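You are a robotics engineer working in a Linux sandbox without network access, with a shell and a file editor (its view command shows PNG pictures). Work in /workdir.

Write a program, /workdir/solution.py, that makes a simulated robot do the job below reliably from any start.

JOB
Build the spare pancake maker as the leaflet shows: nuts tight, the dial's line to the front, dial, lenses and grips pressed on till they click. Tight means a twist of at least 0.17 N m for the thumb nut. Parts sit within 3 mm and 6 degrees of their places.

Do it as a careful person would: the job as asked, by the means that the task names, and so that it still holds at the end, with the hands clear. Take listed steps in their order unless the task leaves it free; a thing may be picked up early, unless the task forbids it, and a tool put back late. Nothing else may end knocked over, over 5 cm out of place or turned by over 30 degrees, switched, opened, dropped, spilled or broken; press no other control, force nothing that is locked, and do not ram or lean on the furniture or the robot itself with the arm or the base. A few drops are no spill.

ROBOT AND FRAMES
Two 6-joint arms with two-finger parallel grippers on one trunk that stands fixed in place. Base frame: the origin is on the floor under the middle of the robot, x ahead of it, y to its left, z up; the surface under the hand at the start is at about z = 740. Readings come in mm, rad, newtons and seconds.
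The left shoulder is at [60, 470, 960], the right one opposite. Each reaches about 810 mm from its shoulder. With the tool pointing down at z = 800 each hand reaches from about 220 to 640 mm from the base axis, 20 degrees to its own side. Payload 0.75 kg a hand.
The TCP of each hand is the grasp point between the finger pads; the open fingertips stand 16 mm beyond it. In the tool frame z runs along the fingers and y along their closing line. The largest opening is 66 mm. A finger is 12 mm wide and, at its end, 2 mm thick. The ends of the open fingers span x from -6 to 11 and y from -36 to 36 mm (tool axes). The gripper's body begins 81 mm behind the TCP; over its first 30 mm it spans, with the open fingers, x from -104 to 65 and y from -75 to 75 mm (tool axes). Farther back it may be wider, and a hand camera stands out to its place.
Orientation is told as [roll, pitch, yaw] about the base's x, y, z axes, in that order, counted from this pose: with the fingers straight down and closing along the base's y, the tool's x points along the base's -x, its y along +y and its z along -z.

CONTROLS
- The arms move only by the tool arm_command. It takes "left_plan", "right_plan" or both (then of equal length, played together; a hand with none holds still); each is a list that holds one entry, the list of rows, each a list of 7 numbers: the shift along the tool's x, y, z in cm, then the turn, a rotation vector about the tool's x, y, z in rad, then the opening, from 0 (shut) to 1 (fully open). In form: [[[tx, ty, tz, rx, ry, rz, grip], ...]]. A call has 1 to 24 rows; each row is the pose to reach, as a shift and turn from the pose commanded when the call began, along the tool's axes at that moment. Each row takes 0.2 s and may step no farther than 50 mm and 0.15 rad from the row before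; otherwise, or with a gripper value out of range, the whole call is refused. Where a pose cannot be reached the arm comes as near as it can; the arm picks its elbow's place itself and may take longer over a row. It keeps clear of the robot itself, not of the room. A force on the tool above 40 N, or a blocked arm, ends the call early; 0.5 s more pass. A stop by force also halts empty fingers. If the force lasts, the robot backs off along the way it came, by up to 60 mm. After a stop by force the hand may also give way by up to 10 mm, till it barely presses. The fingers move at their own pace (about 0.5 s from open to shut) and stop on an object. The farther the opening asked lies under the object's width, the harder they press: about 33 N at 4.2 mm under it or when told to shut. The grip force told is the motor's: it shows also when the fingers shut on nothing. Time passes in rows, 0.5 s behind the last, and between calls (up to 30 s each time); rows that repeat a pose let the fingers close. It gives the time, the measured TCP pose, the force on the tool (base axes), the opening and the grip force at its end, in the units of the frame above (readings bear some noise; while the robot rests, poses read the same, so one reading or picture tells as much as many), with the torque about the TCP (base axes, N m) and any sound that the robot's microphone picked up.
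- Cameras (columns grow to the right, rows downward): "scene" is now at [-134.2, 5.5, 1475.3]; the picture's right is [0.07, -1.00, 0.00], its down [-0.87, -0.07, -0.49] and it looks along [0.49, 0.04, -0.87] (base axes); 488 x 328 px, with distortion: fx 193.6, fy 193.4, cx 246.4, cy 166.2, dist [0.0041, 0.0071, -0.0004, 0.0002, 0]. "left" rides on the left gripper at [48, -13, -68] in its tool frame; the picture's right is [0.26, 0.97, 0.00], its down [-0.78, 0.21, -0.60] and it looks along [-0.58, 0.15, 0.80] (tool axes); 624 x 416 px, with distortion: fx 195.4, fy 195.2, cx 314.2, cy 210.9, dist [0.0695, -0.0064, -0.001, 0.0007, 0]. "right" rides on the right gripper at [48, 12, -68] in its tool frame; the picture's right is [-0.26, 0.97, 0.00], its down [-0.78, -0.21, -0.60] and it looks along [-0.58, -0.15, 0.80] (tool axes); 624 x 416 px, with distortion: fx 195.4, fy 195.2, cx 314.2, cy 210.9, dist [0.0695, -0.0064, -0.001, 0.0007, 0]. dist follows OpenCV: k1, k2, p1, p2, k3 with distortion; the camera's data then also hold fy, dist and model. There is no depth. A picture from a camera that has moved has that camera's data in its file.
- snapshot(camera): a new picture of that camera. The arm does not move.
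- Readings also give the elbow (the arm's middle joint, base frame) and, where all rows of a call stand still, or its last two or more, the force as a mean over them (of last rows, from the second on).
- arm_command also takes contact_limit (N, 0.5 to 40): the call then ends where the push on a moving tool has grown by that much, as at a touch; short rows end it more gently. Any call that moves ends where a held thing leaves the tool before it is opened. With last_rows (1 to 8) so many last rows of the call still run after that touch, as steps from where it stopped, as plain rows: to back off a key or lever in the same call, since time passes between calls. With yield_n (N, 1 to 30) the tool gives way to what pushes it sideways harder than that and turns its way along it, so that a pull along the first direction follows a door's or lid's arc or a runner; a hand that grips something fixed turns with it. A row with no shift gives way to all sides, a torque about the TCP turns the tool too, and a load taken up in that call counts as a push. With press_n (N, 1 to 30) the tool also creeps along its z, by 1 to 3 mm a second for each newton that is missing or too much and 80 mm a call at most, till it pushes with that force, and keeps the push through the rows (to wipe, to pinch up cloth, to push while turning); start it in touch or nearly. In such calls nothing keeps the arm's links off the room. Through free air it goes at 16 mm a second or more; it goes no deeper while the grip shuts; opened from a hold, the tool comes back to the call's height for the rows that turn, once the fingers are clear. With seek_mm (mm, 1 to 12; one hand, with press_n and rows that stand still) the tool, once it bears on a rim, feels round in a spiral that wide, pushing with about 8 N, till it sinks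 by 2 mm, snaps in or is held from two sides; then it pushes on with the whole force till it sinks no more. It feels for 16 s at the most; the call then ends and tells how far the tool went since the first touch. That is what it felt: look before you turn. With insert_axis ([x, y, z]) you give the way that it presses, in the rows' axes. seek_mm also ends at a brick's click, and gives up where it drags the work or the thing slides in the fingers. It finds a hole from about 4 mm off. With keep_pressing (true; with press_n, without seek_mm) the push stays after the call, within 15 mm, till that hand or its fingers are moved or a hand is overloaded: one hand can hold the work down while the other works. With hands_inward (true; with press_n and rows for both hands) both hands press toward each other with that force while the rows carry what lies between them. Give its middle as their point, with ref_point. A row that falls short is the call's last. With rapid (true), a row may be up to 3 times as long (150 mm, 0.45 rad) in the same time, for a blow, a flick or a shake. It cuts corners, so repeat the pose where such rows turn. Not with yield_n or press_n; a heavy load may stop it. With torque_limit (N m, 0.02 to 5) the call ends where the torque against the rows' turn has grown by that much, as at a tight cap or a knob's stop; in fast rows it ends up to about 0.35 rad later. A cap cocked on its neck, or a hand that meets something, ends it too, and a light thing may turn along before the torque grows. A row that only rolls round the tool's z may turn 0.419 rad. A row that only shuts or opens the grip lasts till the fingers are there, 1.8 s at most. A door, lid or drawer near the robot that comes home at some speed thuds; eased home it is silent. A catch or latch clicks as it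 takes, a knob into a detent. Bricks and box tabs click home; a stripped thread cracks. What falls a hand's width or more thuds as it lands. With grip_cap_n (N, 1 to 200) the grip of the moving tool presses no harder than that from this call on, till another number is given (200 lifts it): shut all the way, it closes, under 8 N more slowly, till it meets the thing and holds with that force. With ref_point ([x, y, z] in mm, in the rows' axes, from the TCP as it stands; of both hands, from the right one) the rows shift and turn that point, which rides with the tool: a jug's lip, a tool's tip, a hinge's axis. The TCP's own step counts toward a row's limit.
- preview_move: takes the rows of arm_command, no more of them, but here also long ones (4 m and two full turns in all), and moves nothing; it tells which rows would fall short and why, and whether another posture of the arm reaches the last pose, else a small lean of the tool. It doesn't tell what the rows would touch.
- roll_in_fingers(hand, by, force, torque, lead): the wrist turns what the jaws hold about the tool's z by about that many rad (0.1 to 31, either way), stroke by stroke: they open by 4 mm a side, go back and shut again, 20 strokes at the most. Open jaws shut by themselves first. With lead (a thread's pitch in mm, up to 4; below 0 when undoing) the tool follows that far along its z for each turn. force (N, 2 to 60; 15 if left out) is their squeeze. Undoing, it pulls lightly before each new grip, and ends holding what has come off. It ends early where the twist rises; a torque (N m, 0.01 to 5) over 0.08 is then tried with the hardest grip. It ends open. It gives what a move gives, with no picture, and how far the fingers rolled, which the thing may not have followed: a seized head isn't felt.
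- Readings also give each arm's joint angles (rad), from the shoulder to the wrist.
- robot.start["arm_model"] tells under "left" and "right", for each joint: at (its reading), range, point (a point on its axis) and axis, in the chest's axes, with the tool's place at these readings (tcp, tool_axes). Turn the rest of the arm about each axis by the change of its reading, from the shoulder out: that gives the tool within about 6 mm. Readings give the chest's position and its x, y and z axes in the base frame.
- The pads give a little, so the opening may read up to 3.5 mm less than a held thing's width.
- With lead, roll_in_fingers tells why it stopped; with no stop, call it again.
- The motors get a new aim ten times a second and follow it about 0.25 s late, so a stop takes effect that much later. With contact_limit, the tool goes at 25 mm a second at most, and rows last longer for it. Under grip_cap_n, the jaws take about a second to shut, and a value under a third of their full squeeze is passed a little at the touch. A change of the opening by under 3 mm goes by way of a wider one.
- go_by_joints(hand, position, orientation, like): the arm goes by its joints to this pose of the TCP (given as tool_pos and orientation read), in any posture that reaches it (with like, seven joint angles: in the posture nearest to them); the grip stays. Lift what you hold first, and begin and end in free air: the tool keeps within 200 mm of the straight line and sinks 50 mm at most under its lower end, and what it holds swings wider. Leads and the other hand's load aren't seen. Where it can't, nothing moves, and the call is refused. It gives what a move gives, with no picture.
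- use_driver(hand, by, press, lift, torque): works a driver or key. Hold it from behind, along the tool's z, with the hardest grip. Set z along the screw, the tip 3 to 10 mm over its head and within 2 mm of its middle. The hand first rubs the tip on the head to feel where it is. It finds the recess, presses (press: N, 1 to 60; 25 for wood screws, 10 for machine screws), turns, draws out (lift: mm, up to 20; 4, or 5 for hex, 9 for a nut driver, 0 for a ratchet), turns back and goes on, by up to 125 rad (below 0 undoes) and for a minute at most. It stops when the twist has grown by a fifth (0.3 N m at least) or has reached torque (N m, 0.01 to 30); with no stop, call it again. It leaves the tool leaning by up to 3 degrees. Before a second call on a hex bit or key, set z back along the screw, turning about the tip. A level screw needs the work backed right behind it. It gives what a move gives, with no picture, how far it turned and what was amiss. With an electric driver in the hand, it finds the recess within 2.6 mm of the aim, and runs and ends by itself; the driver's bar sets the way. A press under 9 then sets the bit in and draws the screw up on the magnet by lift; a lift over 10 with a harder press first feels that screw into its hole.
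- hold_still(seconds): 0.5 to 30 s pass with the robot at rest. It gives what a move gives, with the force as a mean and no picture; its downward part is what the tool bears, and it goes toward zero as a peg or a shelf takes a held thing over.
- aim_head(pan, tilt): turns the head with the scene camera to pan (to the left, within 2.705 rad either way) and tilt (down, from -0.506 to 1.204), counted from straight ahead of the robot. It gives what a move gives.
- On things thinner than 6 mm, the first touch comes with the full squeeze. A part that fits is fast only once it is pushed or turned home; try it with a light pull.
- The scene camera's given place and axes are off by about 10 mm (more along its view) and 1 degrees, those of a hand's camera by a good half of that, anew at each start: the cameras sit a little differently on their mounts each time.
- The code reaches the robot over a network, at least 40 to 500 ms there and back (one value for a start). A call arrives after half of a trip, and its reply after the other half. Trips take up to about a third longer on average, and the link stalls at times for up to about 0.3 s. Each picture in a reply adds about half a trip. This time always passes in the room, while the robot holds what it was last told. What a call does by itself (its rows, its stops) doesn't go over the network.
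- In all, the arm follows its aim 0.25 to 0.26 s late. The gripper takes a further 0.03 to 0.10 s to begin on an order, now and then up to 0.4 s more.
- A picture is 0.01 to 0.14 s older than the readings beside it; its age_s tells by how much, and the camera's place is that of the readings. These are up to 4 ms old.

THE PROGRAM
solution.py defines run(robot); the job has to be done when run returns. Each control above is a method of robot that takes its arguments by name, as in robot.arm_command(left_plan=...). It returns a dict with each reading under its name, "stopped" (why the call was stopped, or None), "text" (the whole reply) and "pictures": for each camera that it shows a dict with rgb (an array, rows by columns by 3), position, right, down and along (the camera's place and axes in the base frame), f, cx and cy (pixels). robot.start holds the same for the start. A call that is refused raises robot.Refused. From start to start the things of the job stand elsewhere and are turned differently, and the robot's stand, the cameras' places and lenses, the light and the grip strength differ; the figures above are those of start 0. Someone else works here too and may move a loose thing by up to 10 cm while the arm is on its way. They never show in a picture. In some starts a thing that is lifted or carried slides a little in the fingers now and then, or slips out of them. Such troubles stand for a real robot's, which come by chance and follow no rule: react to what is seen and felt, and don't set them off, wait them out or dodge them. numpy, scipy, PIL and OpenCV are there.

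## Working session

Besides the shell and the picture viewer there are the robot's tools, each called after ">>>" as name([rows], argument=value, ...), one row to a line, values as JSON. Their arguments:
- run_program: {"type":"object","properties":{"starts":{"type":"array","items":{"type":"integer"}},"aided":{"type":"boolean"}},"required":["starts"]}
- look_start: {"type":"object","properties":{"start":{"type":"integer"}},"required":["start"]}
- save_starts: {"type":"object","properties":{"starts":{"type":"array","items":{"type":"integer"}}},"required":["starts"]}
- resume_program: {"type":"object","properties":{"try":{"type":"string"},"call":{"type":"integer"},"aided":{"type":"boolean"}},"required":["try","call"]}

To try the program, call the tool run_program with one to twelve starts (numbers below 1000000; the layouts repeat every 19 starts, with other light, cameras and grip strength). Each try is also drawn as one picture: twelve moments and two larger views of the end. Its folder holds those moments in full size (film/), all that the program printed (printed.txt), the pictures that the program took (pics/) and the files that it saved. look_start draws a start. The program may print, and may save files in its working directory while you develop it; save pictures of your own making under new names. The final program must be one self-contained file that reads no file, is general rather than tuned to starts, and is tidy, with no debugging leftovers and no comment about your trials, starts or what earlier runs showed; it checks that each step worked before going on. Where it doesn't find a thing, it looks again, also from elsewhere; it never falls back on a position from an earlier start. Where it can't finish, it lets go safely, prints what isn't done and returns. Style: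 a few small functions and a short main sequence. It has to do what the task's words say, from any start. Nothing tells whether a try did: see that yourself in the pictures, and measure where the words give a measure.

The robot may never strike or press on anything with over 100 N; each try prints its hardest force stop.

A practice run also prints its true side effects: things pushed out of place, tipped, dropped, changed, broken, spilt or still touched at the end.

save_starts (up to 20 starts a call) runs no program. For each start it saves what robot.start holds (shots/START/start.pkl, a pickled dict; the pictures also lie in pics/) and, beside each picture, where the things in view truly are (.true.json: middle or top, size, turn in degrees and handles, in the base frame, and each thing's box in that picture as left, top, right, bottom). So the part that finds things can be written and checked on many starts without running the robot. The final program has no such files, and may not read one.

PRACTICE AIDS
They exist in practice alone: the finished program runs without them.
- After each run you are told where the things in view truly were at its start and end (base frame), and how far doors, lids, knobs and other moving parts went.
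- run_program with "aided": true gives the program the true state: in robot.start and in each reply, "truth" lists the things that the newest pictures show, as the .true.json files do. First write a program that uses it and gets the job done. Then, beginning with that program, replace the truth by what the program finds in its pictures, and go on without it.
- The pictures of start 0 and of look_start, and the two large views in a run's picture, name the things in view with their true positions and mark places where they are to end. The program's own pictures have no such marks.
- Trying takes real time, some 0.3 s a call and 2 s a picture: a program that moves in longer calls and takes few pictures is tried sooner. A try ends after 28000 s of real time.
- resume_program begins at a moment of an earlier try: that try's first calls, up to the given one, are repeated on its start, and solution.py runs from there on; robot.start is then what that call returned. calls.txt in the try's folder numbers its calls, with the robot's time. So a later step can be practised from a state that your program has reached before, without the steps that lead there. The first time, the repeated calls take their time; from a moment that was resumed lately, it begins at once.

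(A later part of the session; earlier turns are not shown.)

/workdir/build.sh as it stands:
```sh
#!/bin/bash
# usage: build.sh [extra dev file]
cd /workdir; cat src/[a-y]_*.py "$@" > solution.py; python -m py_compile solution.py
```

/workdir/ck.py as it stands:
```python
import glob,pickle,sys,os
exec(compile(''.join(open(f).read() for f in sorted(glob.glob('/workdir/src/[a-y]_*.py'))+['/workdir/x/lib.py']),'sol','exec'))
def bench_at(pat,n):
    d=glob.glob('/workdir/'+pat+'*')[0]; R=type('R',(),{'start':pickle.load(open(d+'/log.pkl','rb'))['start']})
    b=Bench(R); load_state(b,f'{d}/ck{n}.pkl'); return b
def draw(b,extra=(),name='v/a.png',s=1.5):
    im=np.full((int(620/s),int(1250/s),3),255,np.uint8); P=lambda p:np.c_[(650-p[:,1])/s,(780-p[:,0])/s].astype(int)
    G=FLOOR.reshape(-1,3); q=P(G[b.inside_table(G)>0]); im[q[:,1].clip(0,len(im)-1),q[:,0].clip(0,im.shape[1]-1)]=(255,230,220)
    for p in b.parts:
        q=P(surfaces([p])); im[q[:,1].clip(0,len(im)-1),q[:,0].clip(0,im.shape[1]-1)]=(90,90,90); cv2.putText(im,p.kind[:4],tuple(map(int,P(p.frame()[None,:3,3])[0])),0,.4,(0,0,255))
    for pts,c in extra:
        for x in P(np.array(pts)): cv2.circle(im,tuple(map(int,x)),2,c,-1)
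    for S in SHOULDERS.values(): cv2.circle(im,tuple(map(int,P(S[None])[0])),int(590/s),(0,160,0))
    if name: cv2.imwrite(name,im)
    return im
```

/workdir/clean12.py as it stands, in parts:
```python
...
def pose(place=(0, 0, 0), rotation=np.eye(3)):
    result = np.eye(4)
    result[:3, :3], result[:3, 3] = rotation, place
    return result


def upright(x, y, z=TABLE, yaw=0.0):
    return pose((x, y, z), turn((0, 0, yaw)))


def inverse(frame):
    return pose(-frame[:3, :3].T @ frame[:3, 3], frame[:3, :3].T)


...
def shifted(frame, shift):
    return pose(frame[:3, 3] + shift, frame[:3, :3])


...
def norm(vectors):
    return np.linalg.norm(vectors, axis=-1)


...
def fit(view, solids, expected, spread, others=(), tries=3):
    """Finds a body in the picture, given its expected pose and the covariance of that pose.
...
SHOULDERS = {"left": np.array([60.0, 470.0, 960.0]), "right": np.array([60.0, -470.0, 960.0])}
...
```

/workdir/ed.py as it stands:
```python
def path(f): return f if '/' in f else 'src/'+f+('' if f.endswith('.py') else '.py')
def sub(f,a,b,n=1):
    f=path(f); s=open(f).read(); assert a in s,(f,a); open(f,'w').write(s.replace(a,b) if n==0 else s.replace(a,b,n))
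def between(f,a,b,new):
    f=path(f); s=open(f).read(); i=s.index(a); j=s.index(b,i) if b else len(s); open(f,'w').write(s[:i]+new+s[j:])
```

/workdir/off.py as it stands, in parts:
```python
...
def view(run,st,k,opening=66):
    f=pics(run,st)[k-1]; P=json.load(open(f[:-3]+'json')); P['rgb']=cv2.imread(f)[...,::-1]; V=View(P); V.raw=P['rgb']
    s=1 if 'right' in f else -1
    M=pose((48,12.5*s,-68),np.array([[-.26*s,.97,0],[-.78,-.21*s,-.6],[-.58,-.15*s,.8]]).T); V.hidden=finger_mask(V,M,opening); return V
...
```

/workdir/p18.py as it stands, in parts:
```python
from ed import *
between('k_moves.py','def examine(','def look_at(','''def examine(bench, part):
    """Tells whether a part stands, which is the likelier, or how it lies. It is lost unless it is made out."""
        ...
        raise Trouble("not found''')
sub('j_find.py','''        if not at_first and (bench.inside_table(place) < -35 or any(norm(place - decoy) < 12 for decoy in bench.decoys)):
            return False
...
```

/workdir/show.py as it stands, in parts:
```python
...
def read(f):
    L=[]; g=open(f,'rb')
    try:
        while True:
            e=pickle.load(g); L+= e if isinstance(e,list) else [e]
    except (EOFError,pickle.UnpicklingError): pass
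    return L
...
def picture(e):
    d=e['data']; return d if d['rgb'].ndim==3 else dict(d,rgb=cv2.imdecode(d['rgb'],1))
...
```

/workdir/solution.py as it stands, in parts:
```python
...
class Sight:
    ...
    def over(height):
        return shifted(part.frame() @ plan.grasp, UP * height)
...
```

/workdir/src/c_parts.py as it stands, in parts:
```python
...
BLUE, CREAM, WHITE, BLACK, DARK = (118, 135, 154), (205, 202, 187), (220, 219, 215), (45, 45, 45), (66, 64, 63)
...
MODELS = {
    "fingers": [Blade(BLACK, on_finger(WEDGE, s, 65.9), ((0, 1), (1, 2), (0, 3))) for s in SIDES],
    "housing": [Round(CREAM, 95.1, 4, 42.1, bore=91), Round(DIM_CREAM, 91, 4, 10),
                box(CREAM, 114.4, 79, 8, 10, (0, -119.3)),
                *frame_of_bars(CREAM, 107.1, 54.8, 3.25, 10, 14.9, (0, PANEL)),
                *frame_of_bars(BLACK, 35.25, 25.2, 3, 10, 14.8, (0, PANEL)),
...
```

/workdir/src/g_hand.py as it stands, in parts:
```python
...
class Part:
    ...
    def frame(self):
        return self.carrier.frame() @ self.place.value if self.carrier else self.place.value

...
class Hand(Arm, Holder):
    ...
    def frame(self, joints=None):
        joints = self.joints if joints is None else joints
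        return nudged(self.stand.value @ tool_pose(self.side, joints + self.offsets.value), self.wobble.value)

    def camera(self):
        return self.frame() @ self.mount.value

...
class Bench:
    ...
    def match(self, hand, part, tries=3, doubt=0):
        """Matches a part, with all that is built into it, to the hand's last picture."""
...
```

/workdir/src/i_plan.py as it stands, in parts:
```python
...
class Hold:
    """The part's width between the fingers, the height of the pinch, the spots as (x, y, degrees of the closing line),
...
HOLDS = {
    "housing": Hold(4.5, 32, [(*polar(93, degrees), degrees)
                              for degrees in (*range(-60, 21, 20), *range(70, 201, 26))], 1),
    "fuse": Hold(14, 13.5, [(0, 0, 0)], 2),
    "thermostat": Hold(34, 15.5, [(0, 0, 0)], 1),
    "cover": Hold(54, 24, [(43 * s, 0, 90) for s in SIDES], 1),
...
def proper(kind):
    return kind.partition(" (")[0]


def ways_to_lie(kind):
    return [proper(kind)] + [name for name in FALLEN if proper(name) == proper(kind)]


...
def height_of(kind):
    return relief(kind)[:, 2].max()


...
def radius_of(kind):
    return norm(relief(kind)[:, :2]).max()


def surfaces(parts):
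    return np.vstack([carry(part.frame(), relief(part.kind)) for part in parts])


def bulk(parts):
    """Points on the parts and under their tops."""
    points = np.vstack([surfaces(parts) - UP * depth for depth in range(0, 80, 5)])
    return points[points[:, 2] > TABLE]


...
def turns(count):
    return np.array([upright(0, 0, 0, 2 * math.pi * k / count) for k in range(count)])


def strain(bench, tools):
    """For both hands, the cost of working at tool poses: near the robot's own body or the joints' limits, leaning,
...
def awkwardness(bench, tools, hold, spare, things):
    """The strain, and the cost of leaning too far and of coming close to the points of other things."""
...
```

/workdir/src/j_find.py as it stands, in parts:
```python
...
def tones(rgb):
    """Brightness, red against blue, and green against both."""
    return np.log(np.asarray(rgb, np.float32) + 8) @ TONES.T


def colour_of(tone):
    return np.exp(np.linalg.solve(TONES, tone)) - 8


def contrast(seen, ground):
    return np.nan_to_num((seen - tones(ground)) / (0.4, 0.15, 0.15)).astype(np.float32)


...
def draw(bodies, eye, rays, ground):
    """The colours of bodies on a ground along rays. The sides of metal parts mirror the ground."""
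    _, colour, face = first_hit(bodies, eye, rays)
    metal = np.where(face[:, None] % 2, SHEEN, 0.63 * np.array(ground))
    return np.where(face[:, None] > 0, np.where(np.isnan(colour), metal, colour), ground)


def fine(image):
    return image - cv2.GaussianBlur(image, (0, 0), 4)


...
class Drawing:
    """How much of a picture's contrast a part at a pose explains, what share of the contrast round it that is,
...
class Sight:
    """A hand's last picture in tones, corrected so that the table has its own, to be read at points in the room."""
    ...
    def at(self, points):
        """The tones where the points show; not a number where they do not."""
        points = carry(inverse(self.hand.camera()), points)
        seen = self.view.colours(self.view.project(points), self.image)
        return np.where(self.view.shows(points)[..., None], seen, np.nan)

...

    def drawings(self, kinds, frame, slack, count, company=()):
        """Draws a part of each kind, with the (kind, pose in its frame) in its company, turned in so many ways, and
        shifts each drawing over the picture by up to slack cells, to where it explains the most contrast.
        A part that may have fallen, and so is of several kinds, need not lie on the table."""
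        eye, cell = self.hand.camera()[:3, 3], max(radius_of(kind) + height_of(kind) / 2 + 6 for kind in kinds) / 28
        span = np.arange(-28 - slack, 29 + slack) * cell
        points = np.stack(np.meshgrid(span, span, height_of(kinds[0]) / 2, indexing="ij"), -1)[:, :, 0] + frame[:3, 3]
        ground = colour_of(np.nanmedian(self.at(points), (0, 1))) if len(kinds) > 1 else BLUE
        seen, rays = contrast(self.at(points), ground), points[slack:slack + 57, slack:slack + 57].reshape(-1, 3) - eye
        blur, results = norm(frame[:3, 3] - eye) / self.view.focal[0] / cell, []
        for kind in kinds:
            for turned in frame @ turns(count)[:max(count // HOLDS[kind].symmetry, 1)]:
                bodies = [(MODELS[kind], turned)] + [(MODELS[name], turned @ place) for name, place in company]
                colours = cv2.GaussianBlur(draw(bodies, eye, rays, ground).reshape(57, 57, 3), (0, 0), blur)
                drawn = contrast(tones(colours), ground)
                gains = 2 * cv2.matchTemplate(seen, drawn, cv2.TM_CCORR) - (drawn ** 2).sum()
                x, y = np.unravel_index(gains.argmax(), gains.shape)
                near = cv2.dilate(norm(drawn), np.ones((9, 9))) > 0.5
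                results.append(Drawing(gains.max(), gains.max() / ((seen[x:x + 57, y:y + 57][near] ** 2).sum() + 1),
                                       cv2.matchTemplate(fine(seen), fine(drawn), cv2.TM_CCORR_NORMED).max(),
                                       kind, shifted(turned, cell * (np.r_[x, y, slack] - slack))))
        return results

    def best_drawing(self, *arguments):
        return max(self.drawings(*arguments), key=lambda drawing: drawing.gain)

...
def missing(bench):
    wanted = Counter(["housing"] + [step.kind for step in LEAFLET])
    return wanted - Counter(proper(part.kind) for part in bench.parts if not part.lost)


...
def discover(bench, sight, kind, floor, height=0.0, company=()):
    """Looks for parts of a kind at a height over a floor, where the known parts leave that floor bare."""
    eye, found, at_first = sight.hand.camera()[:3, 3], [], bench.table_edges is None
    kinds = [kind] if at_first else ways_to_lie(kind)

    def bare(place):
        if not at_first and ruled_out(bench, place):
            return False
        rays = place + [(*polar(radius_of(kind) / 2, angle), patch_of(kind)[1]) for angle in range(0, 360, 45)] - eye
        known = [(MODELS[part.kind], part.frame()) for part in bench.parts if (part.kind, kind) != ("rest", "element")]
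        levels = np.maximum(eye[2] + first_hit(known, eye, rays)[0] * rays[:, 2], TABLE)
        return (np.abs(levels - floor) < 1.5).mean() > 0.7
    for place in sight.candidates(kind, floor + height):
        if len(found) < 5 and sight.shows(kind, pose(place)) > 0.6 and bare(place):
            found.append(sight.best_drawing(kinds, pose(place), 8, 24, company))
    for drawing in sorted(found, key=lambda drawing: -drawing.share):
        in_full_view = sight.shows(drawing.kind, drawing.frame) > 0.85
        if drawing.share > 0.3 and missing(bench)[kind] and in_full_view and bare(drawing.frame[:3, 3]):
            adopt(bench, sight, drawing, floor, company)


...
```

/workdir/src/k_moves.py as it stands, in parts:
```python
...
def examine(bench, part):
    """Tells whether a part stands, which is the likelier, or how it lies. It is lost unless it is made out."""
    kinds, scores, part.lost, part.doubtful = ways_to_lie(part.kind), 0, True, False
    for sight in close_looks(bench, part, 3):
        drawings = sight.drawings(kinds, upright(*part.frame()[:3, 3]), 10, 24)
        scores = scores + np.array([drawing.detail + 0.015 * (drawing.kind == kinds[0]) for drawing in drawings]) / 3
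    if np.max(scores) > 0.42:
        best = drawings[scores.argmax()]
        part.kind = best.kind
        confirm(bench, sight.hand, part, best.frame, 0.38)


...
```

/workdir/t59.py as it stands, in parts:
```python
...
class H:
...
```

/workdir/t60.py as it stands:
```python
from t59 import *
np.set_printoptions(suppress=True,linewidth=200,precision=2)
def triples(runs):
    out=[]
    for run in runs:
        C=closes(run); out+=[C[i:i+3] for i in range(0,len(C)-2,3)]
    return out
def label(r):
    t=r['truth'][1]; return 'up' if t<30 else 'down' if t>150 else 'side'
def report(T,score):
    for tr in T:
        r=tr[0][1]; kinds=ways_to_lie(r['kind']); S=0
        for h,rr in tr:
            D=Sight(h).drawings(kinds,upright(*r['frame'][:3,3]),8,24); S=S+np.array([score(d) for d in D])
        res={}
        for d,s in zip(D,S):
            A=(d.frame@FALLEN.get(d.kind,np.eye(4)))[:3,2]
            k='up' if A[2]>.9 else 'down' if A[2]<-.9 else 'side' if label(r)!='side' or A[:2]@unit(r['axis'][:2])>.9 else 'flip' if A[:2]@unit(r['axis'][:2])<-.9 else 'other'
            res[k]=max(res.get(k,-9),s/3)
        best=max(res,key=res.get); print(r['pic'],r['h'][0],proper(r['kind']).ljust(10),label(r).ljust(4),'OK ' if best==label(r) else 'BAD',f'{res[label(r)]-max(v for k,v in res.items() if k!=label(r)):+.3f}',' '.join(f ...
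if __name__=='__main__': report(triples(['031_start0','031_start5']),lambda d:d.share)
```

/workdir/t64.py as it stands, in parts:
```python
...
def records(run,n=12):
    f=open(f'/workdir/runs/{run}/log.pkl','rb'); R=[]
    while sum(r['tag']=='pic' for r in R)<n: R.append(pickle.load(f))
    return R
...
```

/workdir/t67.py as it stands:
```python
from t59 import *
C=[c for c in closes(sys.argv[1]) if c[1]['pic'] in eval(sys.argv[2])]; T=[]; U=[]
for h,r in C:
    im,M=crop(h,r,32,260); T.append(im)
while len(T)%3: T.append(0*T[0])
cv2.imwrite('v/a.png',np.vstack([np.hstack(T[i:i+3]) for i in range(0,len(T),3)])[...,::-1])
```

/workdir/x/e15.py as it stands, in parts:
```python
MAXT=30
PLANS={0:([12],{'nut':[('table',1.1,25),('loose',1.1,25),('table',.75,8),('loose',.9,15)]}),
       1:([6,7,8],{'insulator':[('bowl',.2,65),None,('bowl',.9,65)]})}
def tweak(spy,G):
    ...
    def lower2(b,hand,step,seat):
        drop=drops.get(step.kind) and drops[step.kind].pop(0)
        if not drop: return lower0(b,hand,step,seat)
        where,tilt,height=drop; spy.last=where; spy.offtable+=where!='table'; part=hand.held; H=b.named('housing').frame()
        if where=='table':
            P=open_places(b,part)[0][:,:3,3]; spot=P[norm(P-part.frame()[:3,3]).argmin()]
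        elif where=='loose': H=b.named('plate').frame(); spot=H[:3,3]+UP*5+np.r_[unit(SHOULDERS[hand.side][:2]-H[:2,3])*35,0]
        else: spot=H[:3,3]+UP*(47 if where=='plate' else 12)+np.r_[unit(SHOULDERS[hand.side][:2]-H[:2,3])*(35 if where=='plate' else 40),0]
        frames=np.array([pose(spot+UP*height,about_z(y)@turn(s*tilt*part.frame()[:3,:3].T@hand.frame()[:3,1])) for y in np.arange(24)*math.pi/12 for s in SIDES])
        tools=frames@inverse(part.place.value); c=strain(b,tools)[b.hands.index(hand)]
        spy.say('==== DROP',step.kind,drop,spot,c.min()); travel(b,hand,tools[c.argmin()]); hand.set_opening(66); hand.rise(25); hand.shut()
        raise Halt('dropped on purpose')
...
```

View /workdir/v/a.png

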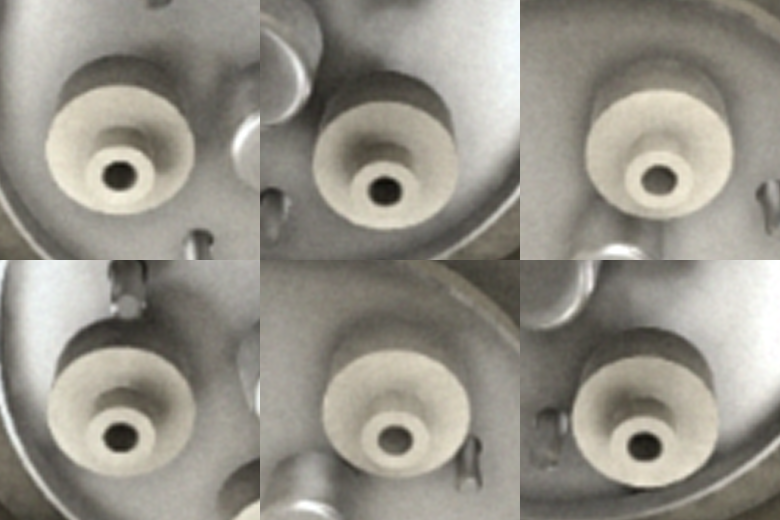

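```bash
cd /workdir; export OMP_NUM_THREADS=1; cat > p19.py <<'EOF'
from ed import *
between('j_find.py','    def drawings(','    def best_drawing(','''    def drawings(self, kinds, frame, slack, count, company=()):
        """Draws a part of each kind, with the (kind, pose in its frame) in its company, turned in so many ways, and
        shifts each drawing over the picture by up to slack cells, to where it explains the most contrast.
        A part that may have fallen, and so is of several kinds, may lie on any ground and is placed by its detail."""
        eye, cell = self.hand.camera()[:3, 3], max(radius_of(kind) + height_of(kind) / 2 + 6 for kind in kinds) / 28
        span = np.arange(-28 - slack, 29 + slack) * cell
        points = np.stack(np.meshgrid(span, span, height_of(kinds[0]) / 2, indexing="ij"), -1)[:, :, 0] + frame[:3, 3]
        ground = colour_of(np.nanmedian(self.at(points), (0, 1))) if len(kinds) > 1 else BLUE
        seen, rays = contrast(self.at(points), ground), points[slack:slack + 57, slack:slack + 57].reshape(-1, 3) - eye
        blur, results = norm(frame[:3, 3] - eye) / self.view.focal[0] / cell, []
        for kind in kinds:
            for turned in frame @ turns(count)[:max(count // HOLDS[kind].symmetry, 1)]:
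                bodies = [(MODELS[kind], turned)] + [(MODELS[name], turned @ place) for name, place in company]
                colours = cv2.GaussianBlur(draw(bodies, eye, rays, ground).reshape(57, 57, 3), (0, 0), blur)
                drawn = contrast(tones(colours), ground)
                gains = 2 * cv2.matchTemplate(seen, drawn, cv2.TM_CCORR) - (drawn ** 2).sum()
                details = cv2.matchTemplate(fine(seen), fine(drawn), cv2.TM_CCORR_NORMED)
                x, y = np.unravel_index((details if len(kinds) > 1 else gains).argmax(), gains.shape)
                near = cv2.dilate(norm(drawn), np.ones((9, 9))) > 0.5
                results.append(Drawing(gains[x, y], gains[x, y] / ((seen[x:x + 57, y:y + 57][near] ** 2).sum() + 1),
                                       details[x, y], kind, shifted(turned, cell * (np.r_[x, y, slack] - slack))))
        return results

''')
sub('k_moves.py','np.max(scores) > 0.42','np.max(scores) > 0.4')
sub('j_find.py','''        if drawing.share > 0.3 and missing(bench)[kind] and in_full_view and bare(drawing.frame[:3, 3]):
''','''        likely = drawing.share > 0.3 or len(kinds) > 1 and drawing.detail > 0.45
        if likely and missing(bench)[kind] and in_full_view and bare(drawing.frame[:3, 3]):
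''')
EOF
python p19.py; cat > t69.py <<'EOF'
from t60 import *
import re
for run in sys.argv[1:]:
    R=records(run); P={r['pic']:r for r in R if r['tag']=='pic'}; S=[r for r in R if r['tag']=='see']; C=[r for r in R if r['tag']=='close']
    cast={r['h']:r['cast'] for r in C}
    for l in open(f'runs/{run}/trace.txt'):
        m=re.match(r'\[\d+ p(\d+) \d+s\] (found|rejected) ([a-z ]+?)( \(.*\))? \[(.*?)\].*share (\S+) detail (\S+)',l)
        if not m or int(m[1])<13 or len(ways_to_lie(m[3]))<2: continue
        n=int(m[1]); s=[r for r in S if r['pic']==n]
        if not s: continue
        h=H(P[n],dict(s[-1],cast=cast.get(s[-1]['h']))); at=np.array(m[5].split(),float); d=Sight(h).best_drawing(ways_to_lie(m[3]),pose(at),8,24)
        print(n,m[3],m[6],m[7],'->',d.kind.partition(' (')[2],f'{d.share:.2f} {d.detail:.2f} {norm(d.frame[:3,3]-at):.0f}mm',end=' | ')
    print()
for tr in triples(['034_start61']):
    if tr[0][1]['pic'] in (48,64): print([Sight(h).drawings(ways_to_lie('insulator'),upright(*r['frame'][:3,3]),10,24)[0].frame[:2,3] for h,r in tr],tr[0][1]['frame'][:2,3])
EOF
python t69.py 034_start61 034_start42 033_start58 033_start61 032_start58 031_start0 031_start5
python - <<'EOF'
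s=open('/workdir/x/e15.py').read()
s=s.replace("[('table',1.1,25),('loose',1.1,25),('table',.75,8),('loose',.9,15)]","[('table',1.0,9),('table',.9,8),('loose',1.0,9)]").replace("[('bowl',.2,65),None,('bowl',.9,65)]","[('bowl',1.0,75),None,('bowl',1.1,60)]")
s=s.replace("c=strain(b,tools)[b.hands.index(hand)]","c=(strain(b,tools)+np.minimum(awkwardness(b,tools,Hold(50,0,[],1,3),16,bulk([p for p in b.parts if p is not part])),99))[b.hands.index(hand)]")
s=s.replace("spot=P[norm(P-part.frame()[:3,3]).argmin()]","room=cKDTree(surfaces([p for p in b.parts if p is not part])).query(P)[0]; spot=P[(norm(P-part.frame()[:3,3])/10-np.minimum(room,110)+999*(P[:,1]*part.frame()[1,3]<0)+999*(norm(P[:,:2]-SHOULDERS[hand.side][:2])>480)).argmin()]")
open('/workdir/x/e15.py','w').write(s)
EOF
./build.sh x/lib.py x/e15.py
```

```text
24 green lens 0.96 0.88 ->  0.96 0.88 0mm | 43 insulator 0.34 0.11 -> on its side) 0.31 0.11 1mm | 47 insulator 0.44 0.63 ->  0.45 0.63 0mm | 63 insulator 0.40 0.53 ->  0.40 0.53 0mm | 68 insulator 0.37 0.23 -> on its side) 0.44 0.16 8mm | 72 insulator 0.35 0.16 -> on its side) 0.26 0.17 3mm | 79 insulator 0.36 0.23 -> on its side) 0.19 0.16 3mm | 91 insulator 0.42 0.18 ->  0.42 0.18 0mm | 96 insulator 66.09 0.11 ->  0.09 0.04 17mm | 
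25 nut 0.54 0.21 -> aslant) 0.47 0.17 4mm | 30 nut 0.86 0.93 -> upside down) 0.85 0.89 2mm | 37 nut 0.73 0.87 ->  0.73 0.86 0mm | 47 nut 0.86 0.94 ->  0.86 0.94 0mm | 
117 nut 0.81 0.86 ->  0.81 0.86 0mm | 128 nut 0.47 0.08 -> aslant) 0.71 0.24 5mm | 132 nut 0.32 0.27 -> on its side) 0.30 0.31 2mm | 136 nut 0.36 0.18 ->  0.33 0.18 2mm | 140 nut 0.53 0.25 -> on its side) 0.44 0.25 13mm | 144 nut 0.81 0.90 ->  0.81 0.90 0mm | 159 nut 0.42 0.10 -> aslant) 0.35 0.07 5mm | 164 nut 0.33 0.17 ->  0.31 0.17 2mm | 168 nut 0.51 0.18 -> upside down) 0.11 0.19 7mm | 173 nut 0.36 0.13 -> on its side) 0.19 0.20 10mm | 181 nut 0.37 0.36 -> on its side) 138.60 0.07 11mm | 186 nut 0.64 0.57 -> aslant) 0.78 0.84 4mm | 194 nut 0.63 0.37 -> aslant) 0.65 0.33 4mm | 203 nut 0.49 0.35 -> on its side) 0.51 0.20 8mm | 207 nut 0.36 0.21 -> aslant) 0.33 0.22 2mm | 
16 fuse 0.89 0.76 ->  0.89 0.77 1mm | 34 thermostat 0.88 0.70 -> on its front) 0.89 0.74 0mm | 43 thermostat 0.84 0.71 ->  0.84 0.71 0mm | 75 insulator 0.57 0.24 -> on its side) 0.47 0.20 6mm | 
53 insulator 0.91 0.83 ->  0.91 0.84 0mm | 90 nut 0.53 0.27 -> aslant) 0.43 0.22 8mm | 90 nut 0.50 0.16 -> aslant) 0.38 0.10 2mm | 90 nut 0.44 0.11 -> aslant) 0.55 0.10 9mm | 90 nut 0.42 0.23 -> aslant) 0.42 0.08 5mm | 90 nut 0.32 0.20 -> aslant) 0.15 0.11 9mm | 91 nut 0.48 0.24 -> aslant) 0.34 0.21 9mm | 91 nut 0.42 0.09 -> on its side) 0.34 0.08 4mm | 91 nut 0.38 0.11 -> aslant) 0.31 0.06 13mm | 92 nut 0.50 0.27 -> aslant) 0.51 0.24 9mm | 92 nut 0.50 0.34 -> on its side) 0.52 0.38 1mm | 93 nut 0.55 0.23 -> on its side) 0.39 0.15 6mm | 93 nut 0.51 0.22 -> aslant) 0.52 0.27 10mm | 93 nut 0.50 0.31 -> on its side) 0.35 0.09 13mm | 


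[array([371.49,  13.02]), array([365.52,  16.01]), array([370.  ,  18.99])] [371.49  16.01]
[array([358.51,  16.01]), array([357.01,  21.98]), array([352.53,  18.99])] [358.51  18.99]
```

>>> run_program(starts=[58,61], aided=true)

```text
start 58: the program ran to its end; ended at 429 s after 174 calls; force stops 1, the hardest at 60 N; side effects: none; picture: runs/035_start58/film.png
truly, at the start (base frame, mm): pancake maker housing middle [513.0, 12.0, 769.0], turned -89.0 degrees; thermostat middle [275.0, -62.0, 760.0], turned -15.0 degrees; heat fuse middle [292.0, 205.0, 748.0], turned 67.0 degrees; control cover middle [387.0, 212.0, 758.0], turned -107.0 degrees; heat shield middle [546.0, 227.0, 752.0], turned -94.0 degrees; insulator middle [618.0, -175.0, 753.0], turned -34.0 degrees; insulator middle [366.0, -171.0, 753.0], turned 159.0 degrees; insulator middle [513.0, -178.0, 753.0], turned 34.0 degrees; heating element middle [455.0, 425.0, 764.0], turned -79.0 degrees; hot plate middle [476.0, -331.0, 755.0], turned 175.0 degrees; heat dial middle [414.0, 311.0, 748.0], turned -57.0 degrees; red lens middle [316.0, 146.0, 748.0], turned -79.0 degrees; green lens middle [311.0, 97.0, 748.0], turned -75.0 degrees; thumb nut middle [348.0, -9.0, 747.0], turned -95.0 degrees; handle grip middle [429.0, -121.0, 757.0], turned 33.0 degrees; thumb nut middle [326.0, -60.0, 747.0], turned -75.0 degrees
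truly, at the end (base frame, mm): pancake maker housing middle [513.0, 12.0, 769.0], turned -89.0 degrees; thermostat middle [275.0, -62.0, 760.0], turned -15.0 degrees; heat fuse middle [292.0, 205.0, 748.0], turned 67.0 degrees; control cover middle [387.0, 212.0, 758.0], turned -107.0 degrees; heat shield middle [546.0, 227.0, 752.0], turned -94.0 degrees; insulator middle [618.0, -175.0, 753.0], turned -34.0 degrees; insulator middle [366.0, -171.0, 753.0], turned 159.0 degrees; insulator middle [513.0, -178.0, 753.0], turned 34.0 degrees; heating element middle [455.0, 425.0, 764.0], turned -79.0 degrees; hot plate middle [476.0, -331.0, 755.0], turned 175.0 degrees; heat dial middle [414.0, 311.0, 748.0], turned -57.0 degrees; green lens middle [311.0, 97.0, 748.0], turned -75.0 degrees; thumb nut middle [442.0, -341.0, 752.0], turned -54.0 degrees; handle grip middle [429.0, -121.0, 757.0], turned 33.0 degrees; thumb nut middle [384.0, -505.0, 747.0], turned -113.0 degrees; handle grip middle [311.0, -186.0, 757.0], turned -93.0 degrees
Setback: an arm halted: stopped in row 4 (right hand): the force on the tool passed its limit at 60 N (the readings are from after the stop); the commanded pose is now the measured one
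Setback: dropped on purpose
Setback: dropped on purpose
The pancake maker is built.

start 61: the program ran to its end; ended at 880 s after 358 calls; force stops 0; side effects: none; picture: runs/035_start61/film.png
truly, at the start (base frame, mm): pancake maker housing middle [506.0, 0.0, 769.0], turned -89.0 degrees; thermostat middle [313.0, 182.0, 760.0], turned -106.0 degrees; heat fuse middle [410.0, 336.0, 748.0], turned -61.0 degrees; control cover middle [306.0, 276.0, 758.0], turned 99.0 degrees; heat shield middle [497.0, 219.0, 752.0], turned -173.0 degrees; insulator middle [358.0, -373.0, 753.0], turned -24.0 degrees; insulator middle [382.0, -186.0, 753.0], turned -178.0 degrees; insulator middle [363.0, -258.0, 753.0], turned 74.0 degrees; heating element middle [537.0, 413.0, 764.0], turned -110.0 degrees; hot plate middle [529.0, -264.0, 755.0], turned -84.0 degrees; heat dial middle [381.0, 289.0, 748.0], turned 71.0 degrees; red lens middle [274.0, 128.0, 748.0], turned -60.0 degrees; green lens middle [346.0, -56.0, 748.0], turned -108.0 degrees; thumb nut middle [297.0, -50.0, 747.0], turned -109.0 degrees; handle grip middle [302.0, -172.0, 757.0], turned 172.0 degrees; thumb nut middle [294.0, -100.0, 747.0], turned -35.0 degrees
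truly, at the end (base frame, mm): pancake maker housing middle [338.0, -4.0, 769.0], turned -21.0 degrees; thermostat middle [313.0, 182.0, 760.0], turned -106.0 degrees; heat fuse middle [410.0, 336.0, 748.0], turned -61.0 degrees; control cover middle [306.0, 276.0, 758.0], turned 99.0 degrees; heat shield middle [350.0, 26.0, 762.0], turned 99.0 degrees; insulator middle [358.0, -373.0, 753.0], turned -24.0 degrees; insulator middle [382.0, -186.0, 753.0], turned -178.0 degrees; insulator middle [330.0, -6.0, 766.0], turned 164.0 degrees; heating element middle [537.0, 413.0, 764.0], turned -110.0 degrees; hot plate middle [529.0, -264.0, 755.0], turned -84.0 degrees; heat dial middle [381.0, 289.0, 748.0], turned 71.0 degrees; red lens middle [274.0, 128.0, 748.0], turned -60.0 degrees; green lens middle [468.0, -393.0, 748.0], turned -149.0 degrees; thumb nut middle [391.0, -320.0, 747.0], turned -150.0 degrees; handle grip middle [302.0, -172.0, 757.0], turned 172.0 degrees; thumb nut middle [384.0, 181.0, 747.0], turned -122.0 degrees
Setback: the shield has slipped
Setback: an arm halted: stopped in row 1 (left hand): the held thing left the tool; the commanded pose is now the measured one
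Setback: dropped on purpose
CRASH SystemError('too many troubles')
```

```bash
cd /workdir; for s in 58 61; do echo "--- $s"; grep -E "FINAL|TROUBLE|== |====|found|rejected|EXAMINE|  is |END|truth \[\(|  < |stand_up" runs/035_start$s/trace.txt | cut -c1-330 | tail -n +18 | head -50; done
```

```text
--- 58
[39 p15 110s] ==== DROP nut ('table', 1.0, 9) [ 390. -500. 740.] 102.45075292739932
[41 p15 118s] !!!! TROUBLE an arm halted: stopped in row 4 (right hand): the force on the tool passed its limit at 60 N (the readings are from after the stop); the commanded pose is now the measured one ['work', 'adv', 'travel', 'move', 'play']
[62 p20 159s] EXAMINE nut [332.3 -61.7 739.8] truth ([348.0, -9.0, 747.0], 0, -95.0)
[64 p21 164s] found nut [283.6 23.6 740. ] 0 share 0.90 detail 0.90
[74 p24 194s] EXAMINE nut [283.6 23.6 740. ] truth ([278.0, 24.0, 747.0], 0, -66.0)
[89 p27 221s] ==== DROP nut ('table', 0.9, 8) [ 390. -500. 740.] 8.895413555979891
[94 p27 237s] !!!! TROUBLE dropped on purpose ['work', 'adv']
[100 p29 249s] found nut (aslant) [ 392.8 -503.6 740. ] 90 share 0.61 detail 0.52
[108 p32 271s] EXAMINE nut (aslant) [ 392.8 -503.6 740. ] truth ([381.0, -506.0, 750.0], 47, 16.0)
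[108 p32 271s] - stand_up
[127 p37 308s] found nut [ 393.9 -506.4 740. ] 0 share 0.54 detail 0.68
[134 p40 325s] EXAMINE nut [ 393.9 -506.4 740. ] truth ([384.0, -505.0, 747.0], 0, -113.0)
[144 p43 342s] ==== DROP nut ('loose', 1.0, 9) [ 451.9 -341.3 744.7] 10.12164413203105
[149 p43 356s] !!!! TROUBLE dropped on purpose ['work', 'adv']
[162 p47 393s] found nut [ 451.1 -340.3 744.7] 0 share 0.80 detail 0.86
[170 p50 417s] EXAMINE nut [ 451.1 -340.3 744.7] truth ([442.0, -341.0, 752.0], 0, -54.0)
[174 p50 429s] END wall 732 cpu 57
--- 61
[30 p12 92s] == relay ('nut', 'right', 3.8, ([299.7, -54.3, 739.7]), '->', ([ 390., -325., 740.]), 'lean', 0)
[49 p17 131s] == relay ('nut', 'left', 5.9, ([ 296. , -104.3, 740. ]), '->', ([390., 175., 740.]), 'lean', 14)
[72 p22 175s] == relay ('green lens', 'right', 5.0, ([347.8, -61.6, 740. ]), '->', ([ 465., -400., 740.]), 'lean', 0)
[93 p27 213s] == drag ('housing', 'left', 21.3, ([541.1, -8.5, 740.1]), '->', ([353. , 20.1, 740. ]), 'lean', 7)
[118 p30 266s] == fit_part ('shield', 'left', 1.8, ([504.4, 211.1, 740.3]), '->', ([ 0., 0., 10.]), 'lean', 0)
[126 p33 280s] !!!! TROUBLE the shield has slipped ['work', 'advance', 'fit_part', 'pick', 'check_hold']
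[127 p33 281s] !!!! TROUBLE an arm halted: stopped in row 1 (left hand): the held thing left the tool; the commanded pose is now the measured one ['work', 'free_hands', 'relax', 'play']
[132 p34 288s] found shield [504.6 212.4 740. ] 62 share 0.76 detail 0.52
[132 p34 288s] == fit_part ('shield', 'left', 1.8, ([504.6, 212.4, 740. ]), '->', ([ 0., 0., 10.]), 'lean', 0)
[158 p40 337s] FINAL shield [ 0.9 -0.2 0.1] [ 0. -0. 0.1] truth (([ 0.8, -0.6, 10. ]), 120, 0) wall 622 cpu 50
[158 p40 337s] == fit_part ('insulator', 'right', 4.4, ([ 361.1, -264. , 739.9]), '->', ([ 0. , 45. , 12.7]), 'lean', 14)
[168 p43 356s] ==== DROP insulator ('bowl', 1.0, 75) [332. -17.8 752. ] 7.181396115788292
[173 p43 370s] !!!! TROUBLE dropped on purpose ['work', 'advance', 'fit_part']
[184 p47 400s] found insulator (on its side) [ 321. -117.5 750. ] 60 share 0.44 detail 0.19
[192 p50 424s] EXAMINE insulator (on its side) [ 321. -117.5 750. ] truth ([382.0, -186.0, 753.0], 0, -178.0)
[196 p51 437s] found insulator (on its side) [291.5 2. 752.4] 105 share 0.32 detail 0.16
[204 p54 461s] EXAMINE insulator (on its side) [291.5 2. 752.4] truth ([330.0, -6.0, 766.0], 0, 164.0)
[208 p55 472s] found insulator (on its side) [361. -19.5 752.4] 105 share 41.09 detail 0.06
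[216 p58 496s] EXAMINE insulator (on its side) [361. -19.5 752.4] truth ([330.0, -6.0, 766.0], 0, 164.0)
[221 p59 510s] found insulator (on its side) [338. -91.5 750. ] -165 share 0.42 detail 0.20
[231 p62 539s] EXAMINE insulator (on its side) [338. -91.5 750. ] truth ([330.0, -6.0, 766.0], 0, 164.0)
[233 p63 543s] found insulator [332.5 -11. 752.4] 0 share 0.34 detail 0.60
[241 p66 567s] EXAMINE insulator [332.5 -11. 752.4] truth ([330.0, -6.0, 766.0], 0, 164.0)
[243 p67 572s] found insulator (on its side) [ 327. -133. 750.] 60 share 0.53 detail 0.15
[251 p70 596s] EXAMINE insulator (on its side) [ 327. -133. 750.] truth ([382.0, -186.0, 753.0], 0, -178.0)
[267 p74 642s] found insulator (on its side) [273.5 49.5 750. ] -165 share 0.33 detail 0.10
[275 p77 666s] EXAMINE insulator (on its side) [273.5 49.5 750. ] truth ([330.0, -6.0, 766.0], 0, 164.0)
[280 p78 679s] found insulator (on its side) [408. 3. 752.4] 90 share 0.57 detail 0.18
[290 p81 708s] EXAMINE insulator (on its side) [408. 3. 752.4] truth ([330.0, -6.0, 766.0], 0, 164.0)
[304 p85 744s] found insulator [ 346.5 -102. 750. ] 0 share 0.49 detail 0.17
[312 p88 768s] EXAMINE insulator [ 346.5 -102. 750. ] truth ([382.0, -186.0, 753.0], 0, -178.0)
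[332 p93 816s] found insulator (on its side) [327.5 74.5 752.4] 105 share 0.52 detail 0.20
[340 p96 841s] EXAMINE insulator (on its side) [327.5 74.5 752.4] truth ([330.0, -6.0, 766.0], 0, 164.0)
[358 p102 879s] !!!! TROUBLE not found: insulator ['work', 'search']
 raise Trouble("not found: " + ", ".join(missing(bench)))
<run_path>.Trouble: not found: insulator
 if len(spy.troubles)>MAXT or sum('not found' in x for x in spy.troubles)>0 and action is work: raise SystemError('too many troubles')
[358 p102 879s] END wall 1357 cpu 105
```

```bash
cd /workdir; export OMP_NUM_THREADS=1; grep -n -A2 "567s\] EXAMINE" runs/035_start61/trace.txt | cut -c1-200; python t67.py 035_start61 "[64,65,66]"; cat > t70.py <<'EOF'
from t60 import *
def masked(h,r,kinds):
    D=Sight(h).drawings(kinds,upright(*r['frame'][:3,3]),10,24); return D
for run,pics in (('035_start61',(64,)),('034_start61',(48,64))):
  for tr in triples([run]):
    if tr[0][1]['pic'] in pics:
        for h,r in tr:
            d=masked(h,r,ways_to_lie('insulator'))[0]
            f=fit(h.view,MODELS['insulator'],inverse(h.cam)@d.frame,np.diag([3,3,.3,.002,.002,.1])**2,[],5)
            print(run,r['pic'],round(d.detail,2),d.frame[:2,3],r['frame'][:2,3],round(f.quality,2),(h.cam@f.frame)[:2,3])
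EOF
python t70.py
```

```text
228:[241 p66 567s] EXAMINE insulator [332.5 -11. 752.4] truth ([330.0, -6.0, 766.0], 0, 164.0)
229-[241 p66 567s] is insulator [332.5 -11. 752.4]
230-[243 p67 572s] see plate ok q=0.77 chi=5 [0.9 3.2 1.1] [-0.1 -0.1 0. ]
035_start61 64 0.27 [332.5   -9.51] [332.5  -11.01] 0.89 [332.77  -9.99]
035_start61 65 0.34 [332.5  -15.49] [332.5  -11.01] 0.77 [332.54 -15.66]
035_start61 66 0.38 [328.02 -11.01] [332.5  -11.01] 0.9 [328.22 -11.82]
034_start61 48 0.55 [371.49  13.02] [371.49  16.01] 0.9 [371.63  13.31]
034_start61 49 0.45 [365.52  16.01] [371.49  16.01] 0.82 [365.64  15.58]
034_start61 50 0.56 [370.    18.99] [371.49  16.01] 0.88 [369.81  19.11]
034_start61 64 0.45 [358.51  16.01] [358.51  18.99] 0.85 [358.05  16.09]
034_start61 65 0.49 [357.01  21.98] [358.51  18.99] 0.89 [357.3   21.74]
034_start61 66 0.49 [352.53  18.99] [358.51  18.99] 0.86 [353.56  18.81]
```

View /workdir/v/a.png

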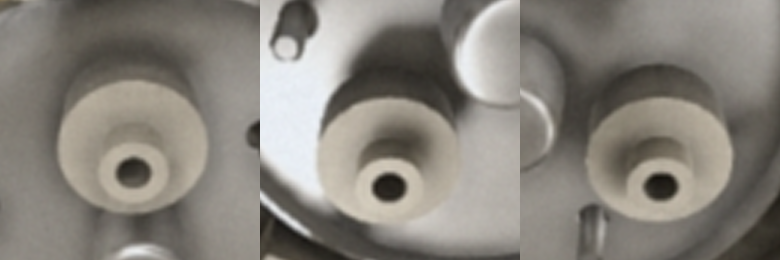

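```bash
cd /workdir; export OMP_NUM_THREADS=1; cat > t71.py <<'EOF'
from t60 import *
out={0:[],1:[]}
for run in sys.argv[1:]:
  for tr in triples([run]):
    r=tr[0][1]; kinds=ways_to_lie(r['kind']); D=[Sight(h).drawings(kinds,upright(*r['frame'][:3,3]),10,24) for h,_ in tr]
    S=np.mean([[d.detail+.015*(d.kind==kinds[0]) for d in x] for x in D],0); k=S.argmax()
    h=tr[2][0]; d=D[2][k]; q=fit(h.view,MODELS[d.kind],inverse(h.cam)@d.frame,np.diag([3,3,.3,.002,.002,.1])**2,[],5).quality
    real=any(x['truth'] and norm(np.array(x['truth'][0][:2])-r['frame'][:2,3])<22 for _,x in tr)
    out[int(real)].append((round(float(S[k]),2),round(float(q),2),proper(d.kind)[:3]))
print('phantom',sorted(out[0],key=lambda x:-x[0]-x[1])[:12]); print('real',sorted(out[1],key=lambda x:x[0]+x[1])[:8])
EOF
(python t71.py 035_start61 034_start61 032_start58 035_start58 > v/o1.txt &); python t71.py 033_start58 034_start42 031_start0 031_start5; sleep 3; cat v/o1.txt
```

```text
phantom [(0.21, 0.49, 'nut'), (0.24, 0.42, 'nut'), (0.23, 0.39, 'nut'), (0.23, 0.36, 'nut'), (0.31, 0.23, 'nut'), (0.19, 0.29, 'nut'), (0.32, 0.11, 'nut'), (0.19, 0.2, 'nut'), (0.18, 0.2, 'nut'), (0.21, 0.16, 'nut'), (0.2, 0.12, 'nut'), (0.2, 0.11, 'nut')]
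real [(0.62, 0.4, 'nut'), (0.57, 0.54, 'nut'), (0.79, 0.4, 'nut'), (0.7, 0.51, 'nut'), (0.64, 0.59, 'dia'), (0.81, 0.44, 'nut'), (0.73, 0.58, 'nut'), (0.77, 0.54, 'nut')]
phantom [(0.34, 0.47, 'nut'), (0.15, 0.45, 'ins'), (0.17, 0.39, 'ins'), (0.16, 0.38, 'ins'), (0.17, 0.37, 'ins'), (0.1, 0.42, 'ins'), (0.16, 0.35, 'ins'), (0.15, 0.33, 'ins'), (0.14, 0.33, 'ins'), (0.19, 0.28, 'ins'), (0.14, 0.33, 'ins'), (0.13, 0.33, 'ins')]
real [(0.63, 0.57, 'nut'), (0.35, 0.9, 'ins'), (0.49, 0.86, 'ins'), (0.81, 0.56, 'nut'), (0.83, 0.57, 'nut'), (0.53, 0.88, 'ins'), (0.74, 0.73, 'nut'), (0.79, 0.87, 'ins')]
```

```bash
cd /workdir; export OMP_NUM_THREADS=1; python - <<'EOF'
from ed import *
sub('k_moves.py','''    """Tells whether a part stands, which is the likelier, or how it lies. It is lost unless it is made out."""
''','''    """Tells whether a part stands, which is the likelier, or how it lies. It is lost unless its detail and its edges
    together agree well enough."""
''')
sub('k_moves.py','np.max(scores) > 0.4:','np.max(scores) > 0.25:')
sub('k_moves.py','best.frame, 0.38)','best.frame, max(0.92 - scores.max(), 0.3))')
EOF
cat t20.py | head -50; (timeout 280 python mock.py 7 slip:nut:80 tip:nut:90 slip:fuse:60 move:cover:2 > v/m7.txt 2>&1 &); timeout 280 python t20.py 0 1 2 3 4 5 6 7 8 9 2>&1 | cut -c1-200 | tail -40; cat v/m7.txt
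```

```text
"""planner only. args: starts (n>=19 -> layout n%19 with random disturbances)"""
from ck import *
import time
from tools import load,truth
EDGE=[235,205,240,238,245,255,258,250,235,278,205,275,245,243,250,280,295,298,205]
def sim(n):
    L=n%19; rng=np.random.default_rng(n); b=Bench(type('R',(),{'start':load(L)})); out=[]; G=advance.__globals__; t=time.time()
    for k,F in true_parts(truth(L)):
        b.add(k,F,[1]*6)
        if k=='element': b.add('rest',shifted(F,-20*UP),[1]*6)
    b.table_edges=ConvexHull(np.vstack([[(x,y) for x in (EDGE[L],600) for y in (-520,560)],surfaces(b.parts)[:,:2]])).equations
    def free(F,r,me):
        P=cKDTree(surfaces([p for p in b.parts if p is not me])[:,:2])
        for k in range(500):
            A=shifted(F,(*polar(rng.uniform(.3,1)*r,rng.uniform(0,360)),0))@upright(0,0,0,rng.uniform(-.4,.4)); pts=carry(A,relief(me.kind)[::3])
            if P.query(pts[:,:2])[0].min()>25 and b.inside_table(pts).min()>0: return A
        return F
    for k in missing(b).elements(): p=b.add(k,upright(380,-250),[1]*6); p.place.value=free(p.frame(),130,p)
    if n>=19:
        for h in b.hands: h.offsets.value=rng.normal(0,0.025,6)
        for p in rng.choice([p for p in b.parts if p.kind not in('rest','element')],3,replace=False): p.place.value=free(p.frame(),100,p)
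    def rel(b,r):
        if r.cost>4*HARD: raise Trouble('reach')
        r.part.carrier=None; r.part.place.value=r.goal; out.append(f'R{r.part.kind[:2]}{min(r.cost,99):.0f}'+'^'*int(r.goal[2,3]>750))
    def dr(b,p): p.part.place.value=nudged(p.goal[-1],rng.normal(0,1,6)*(4,4,0,0,0,.06)); out.append(f'D{p.part.kind[:2].upper()}{min(p.cost,99):.0f}')
    def fp(b,P,st): p=P[0].part; p.carrier=b.named('housing'); p.place.value=st.seat; p.step=st; out.append(f'{st.kind[:2]}{max(x.cost for x in P):.0f}')
    def sd(b,nut): c=screw_plan(b,nut).cost; nut.twists=(1,)*int(c<HARD); out.append(f'S{min(c,99):.0f}')
    G.update(relay=rel,drag=dr,fit_part=fp,screw_down=sd); A=b.attempts
    while to_do(b) and A[to_do(b)[0]]<7:
        A[to_do(b)[0]]+=1
        try: advance(b,to_do(b))
        except Trouble as e: out.append('!'+str(e)[:12])
    print(n,'FAIL' if to_do(b) else 'ok',' '.join(out),f'{time.time()-t:.0f}s',flush=True)
    if to_do(b): draw(b,name=f'v/fail{n}.png',s=2)
for n in map(int,sys.argv[1:]): sim(n)
0 ok Rth5 Rgr5 Rnu5 DHO16 fu4 th3 co3 gr3 re2 di2 sh2 in4 in4 in4 el3 Rnu3 DPL27 pl9 nu2 S1 nu2 S1 Rgr3^ gr1 gr1 49s
1 ok fu5 th7 co2 gr5 re3 di3 Rnu4 Rgr4 Rnu3 DHO19 sh3 in2 in4 in6 el3 Rnu3 Rgr4 DPL25 pl6 nu1 S1 nu1 S1 gr2 gr2 40s
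2 ok fu4 th3 co3 gr4 re3 di2 Rnu3 DHO22 sh3 in4 in5 in2 el3 Rgr11 Rnu3 Rgr4 DPL66 DPL19 pl6 nu1 S1 nu1 S1 Rgr4^ gr1 gr2 62s
3 ok fu4 th4 co3 gr3 re3 di2 sh3 in4 in8 in6 el3 Rnu3 Rnu4 DHO7 Rgr5 Rgr4 DPL9 pl3 nu1 S1 nu1 S1 gr2 gr2 31s
4 ok fu4 th6 co3 gr3 re3 di3 Rnu4 DHO21 sh2 in2 in5 in2 el3 Rnu3 DHO7 DPL18 pl8 nu1 S1 nu2 S1 Rgr4 gr2 gr2 37s
5 ok fu4 th4 co3 Rre4 Rgr4 Rnu3 Rnu3 DHO28 gr2 re2 di2 sh2 in3 in5 in3 el5 DPL26 pl6 nu1 S1 nu2 S1 Rgr3^ gr2 gr1 43s
```

```bash
cd /workdir; export OMP_NUM_THREADS=1; grep -E "FINAL|TROUBLE|EXAMINE|  is |END" mock/m_start7_slip-nut*/trace.txt | cut -c1-150 | tail -24; (timeout 900 python t20.py 7 6 8 9 10 11 12 > v/p1.txt 2>&1 &); (timeout 900 python t20.py 13 14 15 16 17 18 > v/p2.txt 2>&1 &); ./build.sh; awk 'length>122{print FILENAME": "FNR": "length}' solution.py; python - <<'EOF'
import ast,re,collections
s=open('/workdir/solution.py').read(); t=ast.parse(s); W=collections.Counter(re.findall(r'[A-Za-z_]\w*',s))
names=[n.name for n in ast.walk(t) if isinstance(n,(ast.FunctionDef,ast.ClassDef))]+[x.id for n in t.body if isinstance(n,ast.Assign) for y in n.targets for x in ast.walk(y) if isinstance(x,ast.Name)]
print('unused',[n for n in names if W[n]<2]); print(len(s.splitlines()))
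EOF
sed -n 1,30p solution.py
```

```text
[41 p15 78s] !!!! TROUBLE an arm halted: the held thing left the tool ['work', 'advance', 'fit_part', 'lower', 'travel', 'move', 'play']
[74 p25 137s] FINAL fuse [-0.1 -0. -0.1] [ 0. 0. -0.1] truth (([ -34., -126., 10.]), 180, 0) wall 71 cpu 63
[94 p31 173s] FINAL thermostat [-0.1 0. -0. ] [ 0. -0. 0.1] truth (([ 0., -126., 10.]), 0, 0) wall 83 cpu 74
[96 p32 178s] !!!! TROUBLE the cover is not where it was ['work', 'advance', 'fit_part', 'pick', 'grasp', 'reach_round', 'look_at', 'track']
[120 p40 214s] FINAL cover [-0.1 -0.1 -0. ] [-0. 0. -0.2] truth (([ 0., -126., 10.]), 0, 0) wall 98 cpu 89
[140 p45 251s] FINAL green lens [-0. 0. 0.] [0. 0. 0.] truth (([ 35.2, -126.1, 49.2]), -119, 0) wall 103 cpu 94
[159 p50 283s] FINAL red lens [ 0. 0. -0.] [0. 0. 0.] truth (([ -36.6, -126.2, 49.2]), -155, 0) wall 108 cpu 99
[178 p55 314s] FINAL dial [-0. 0. 0.] [0. 0. 0.] truth (([ -0.3, -125.4, 53.2]), 0, 0) wall 114 cpu 104
[188 p58 328s] !!!! TROUBLE an arm halted: the held thing left the tool ['work', 'advance', 'clear_for', 'relay', 'put_down', 'touch_down', 'travel', 
[336 p97 617s] FINAL shield [ 0. -0. -0.] [-0. 0. 0.] truth (([-0., 0., 10.]), 120, 0) wall 163 cpu 152
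[359 p103 654s] FINAL insulator [ 0. -0. -0.1] [ 0. -0. 0.] truth (([-0. , 45. , 12.7]), 32, 0) wall 171 cpu 160
[380 p109 691s] FINAL insulator [ 0. 0. -0.1] [0. 0.1 0. ] truth (([-39. , -22.5, 12.7]), 69, 0) wall 179 cpu 168
[403 p115 733s] FINAL insulator [ 0. 0. -0.] [-0. -0. 0.] truth (([ 39. , -22.5, 12.7]), 54, 0) wall 187 cpu 176
[429 p123 772s] FINAL element [-0. 0. 0.] [0. 0. 0.2] truth (([-0. , 0. , 30.6]), 0, 0) wall 204 cpu 192
[560 p156 990s] FINAL plate [-0. 0.1 -0. ] [-0. -0. 0.2] truth (([ 0., 0., 42.]), 0, 0) wall 257 cpu 243
[582 p162 1027s] FINAL nut [-0. -0. -0.] [0. 0. 0.] truth (([-76.4, -76.4, 53. ]), -1, 0) wall 268 cpu 255
unused ['run']
2373
"""Builds the spare pancake maker in the leaflet's order.

The joints read some degrees wrong, so every grasp and every fit is steered by the hand's camera: the edges of
simple solid models of the parts are matched to the picture. Lengths are in mm, angles in rad, poses are 4 x 4.
"""
import contextlib
import functools
import itertools
import math
from collections import Counter
from dataclasses import dataclass

import cv2
import numpy as np
from scipy.spatial import ConvexHull, cKDTree
from scipy.spatial.distance import cdist
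from scipy.spatial.transform import Rotation

TABLE = 740.0
UP = np.array([0.0, 0.0, 1.0])


class Trouble(Exception):
    """A step did not work."""


class Halt(Trouble):
    """A move was stopped before its end."""
```

```bash
cd /workdir; export OMP_NUM_THREADS=1; python - <<'EOF'
from ed import *
sub('a_geometry.py','''simple solid models of the parts are matched to the picture. Lengths are in mm, angles in rad, poses are 4 x 4.
''','''simple solid models of the parts are matched to the picture. A part that was moved or has slipped out is sought
again, and stood up if it has fallen over. Lengths are in mm, angles in rad, poses are 4 x 4.
''')
EOF
./build.sh; cp solution.py clean15.py; rm -rf src_old15; cp -r src src_old15; python -c "import ast;ast.parse(open('solution.py').read())"; grep -n "open(\|pickle\|truth" solution.py; (nice -n 19 timeout 900 python t65.py > v/ups.txt 2>&1 &); cat v/p1.txt v/p2.txt
```

```text
(no output)
```

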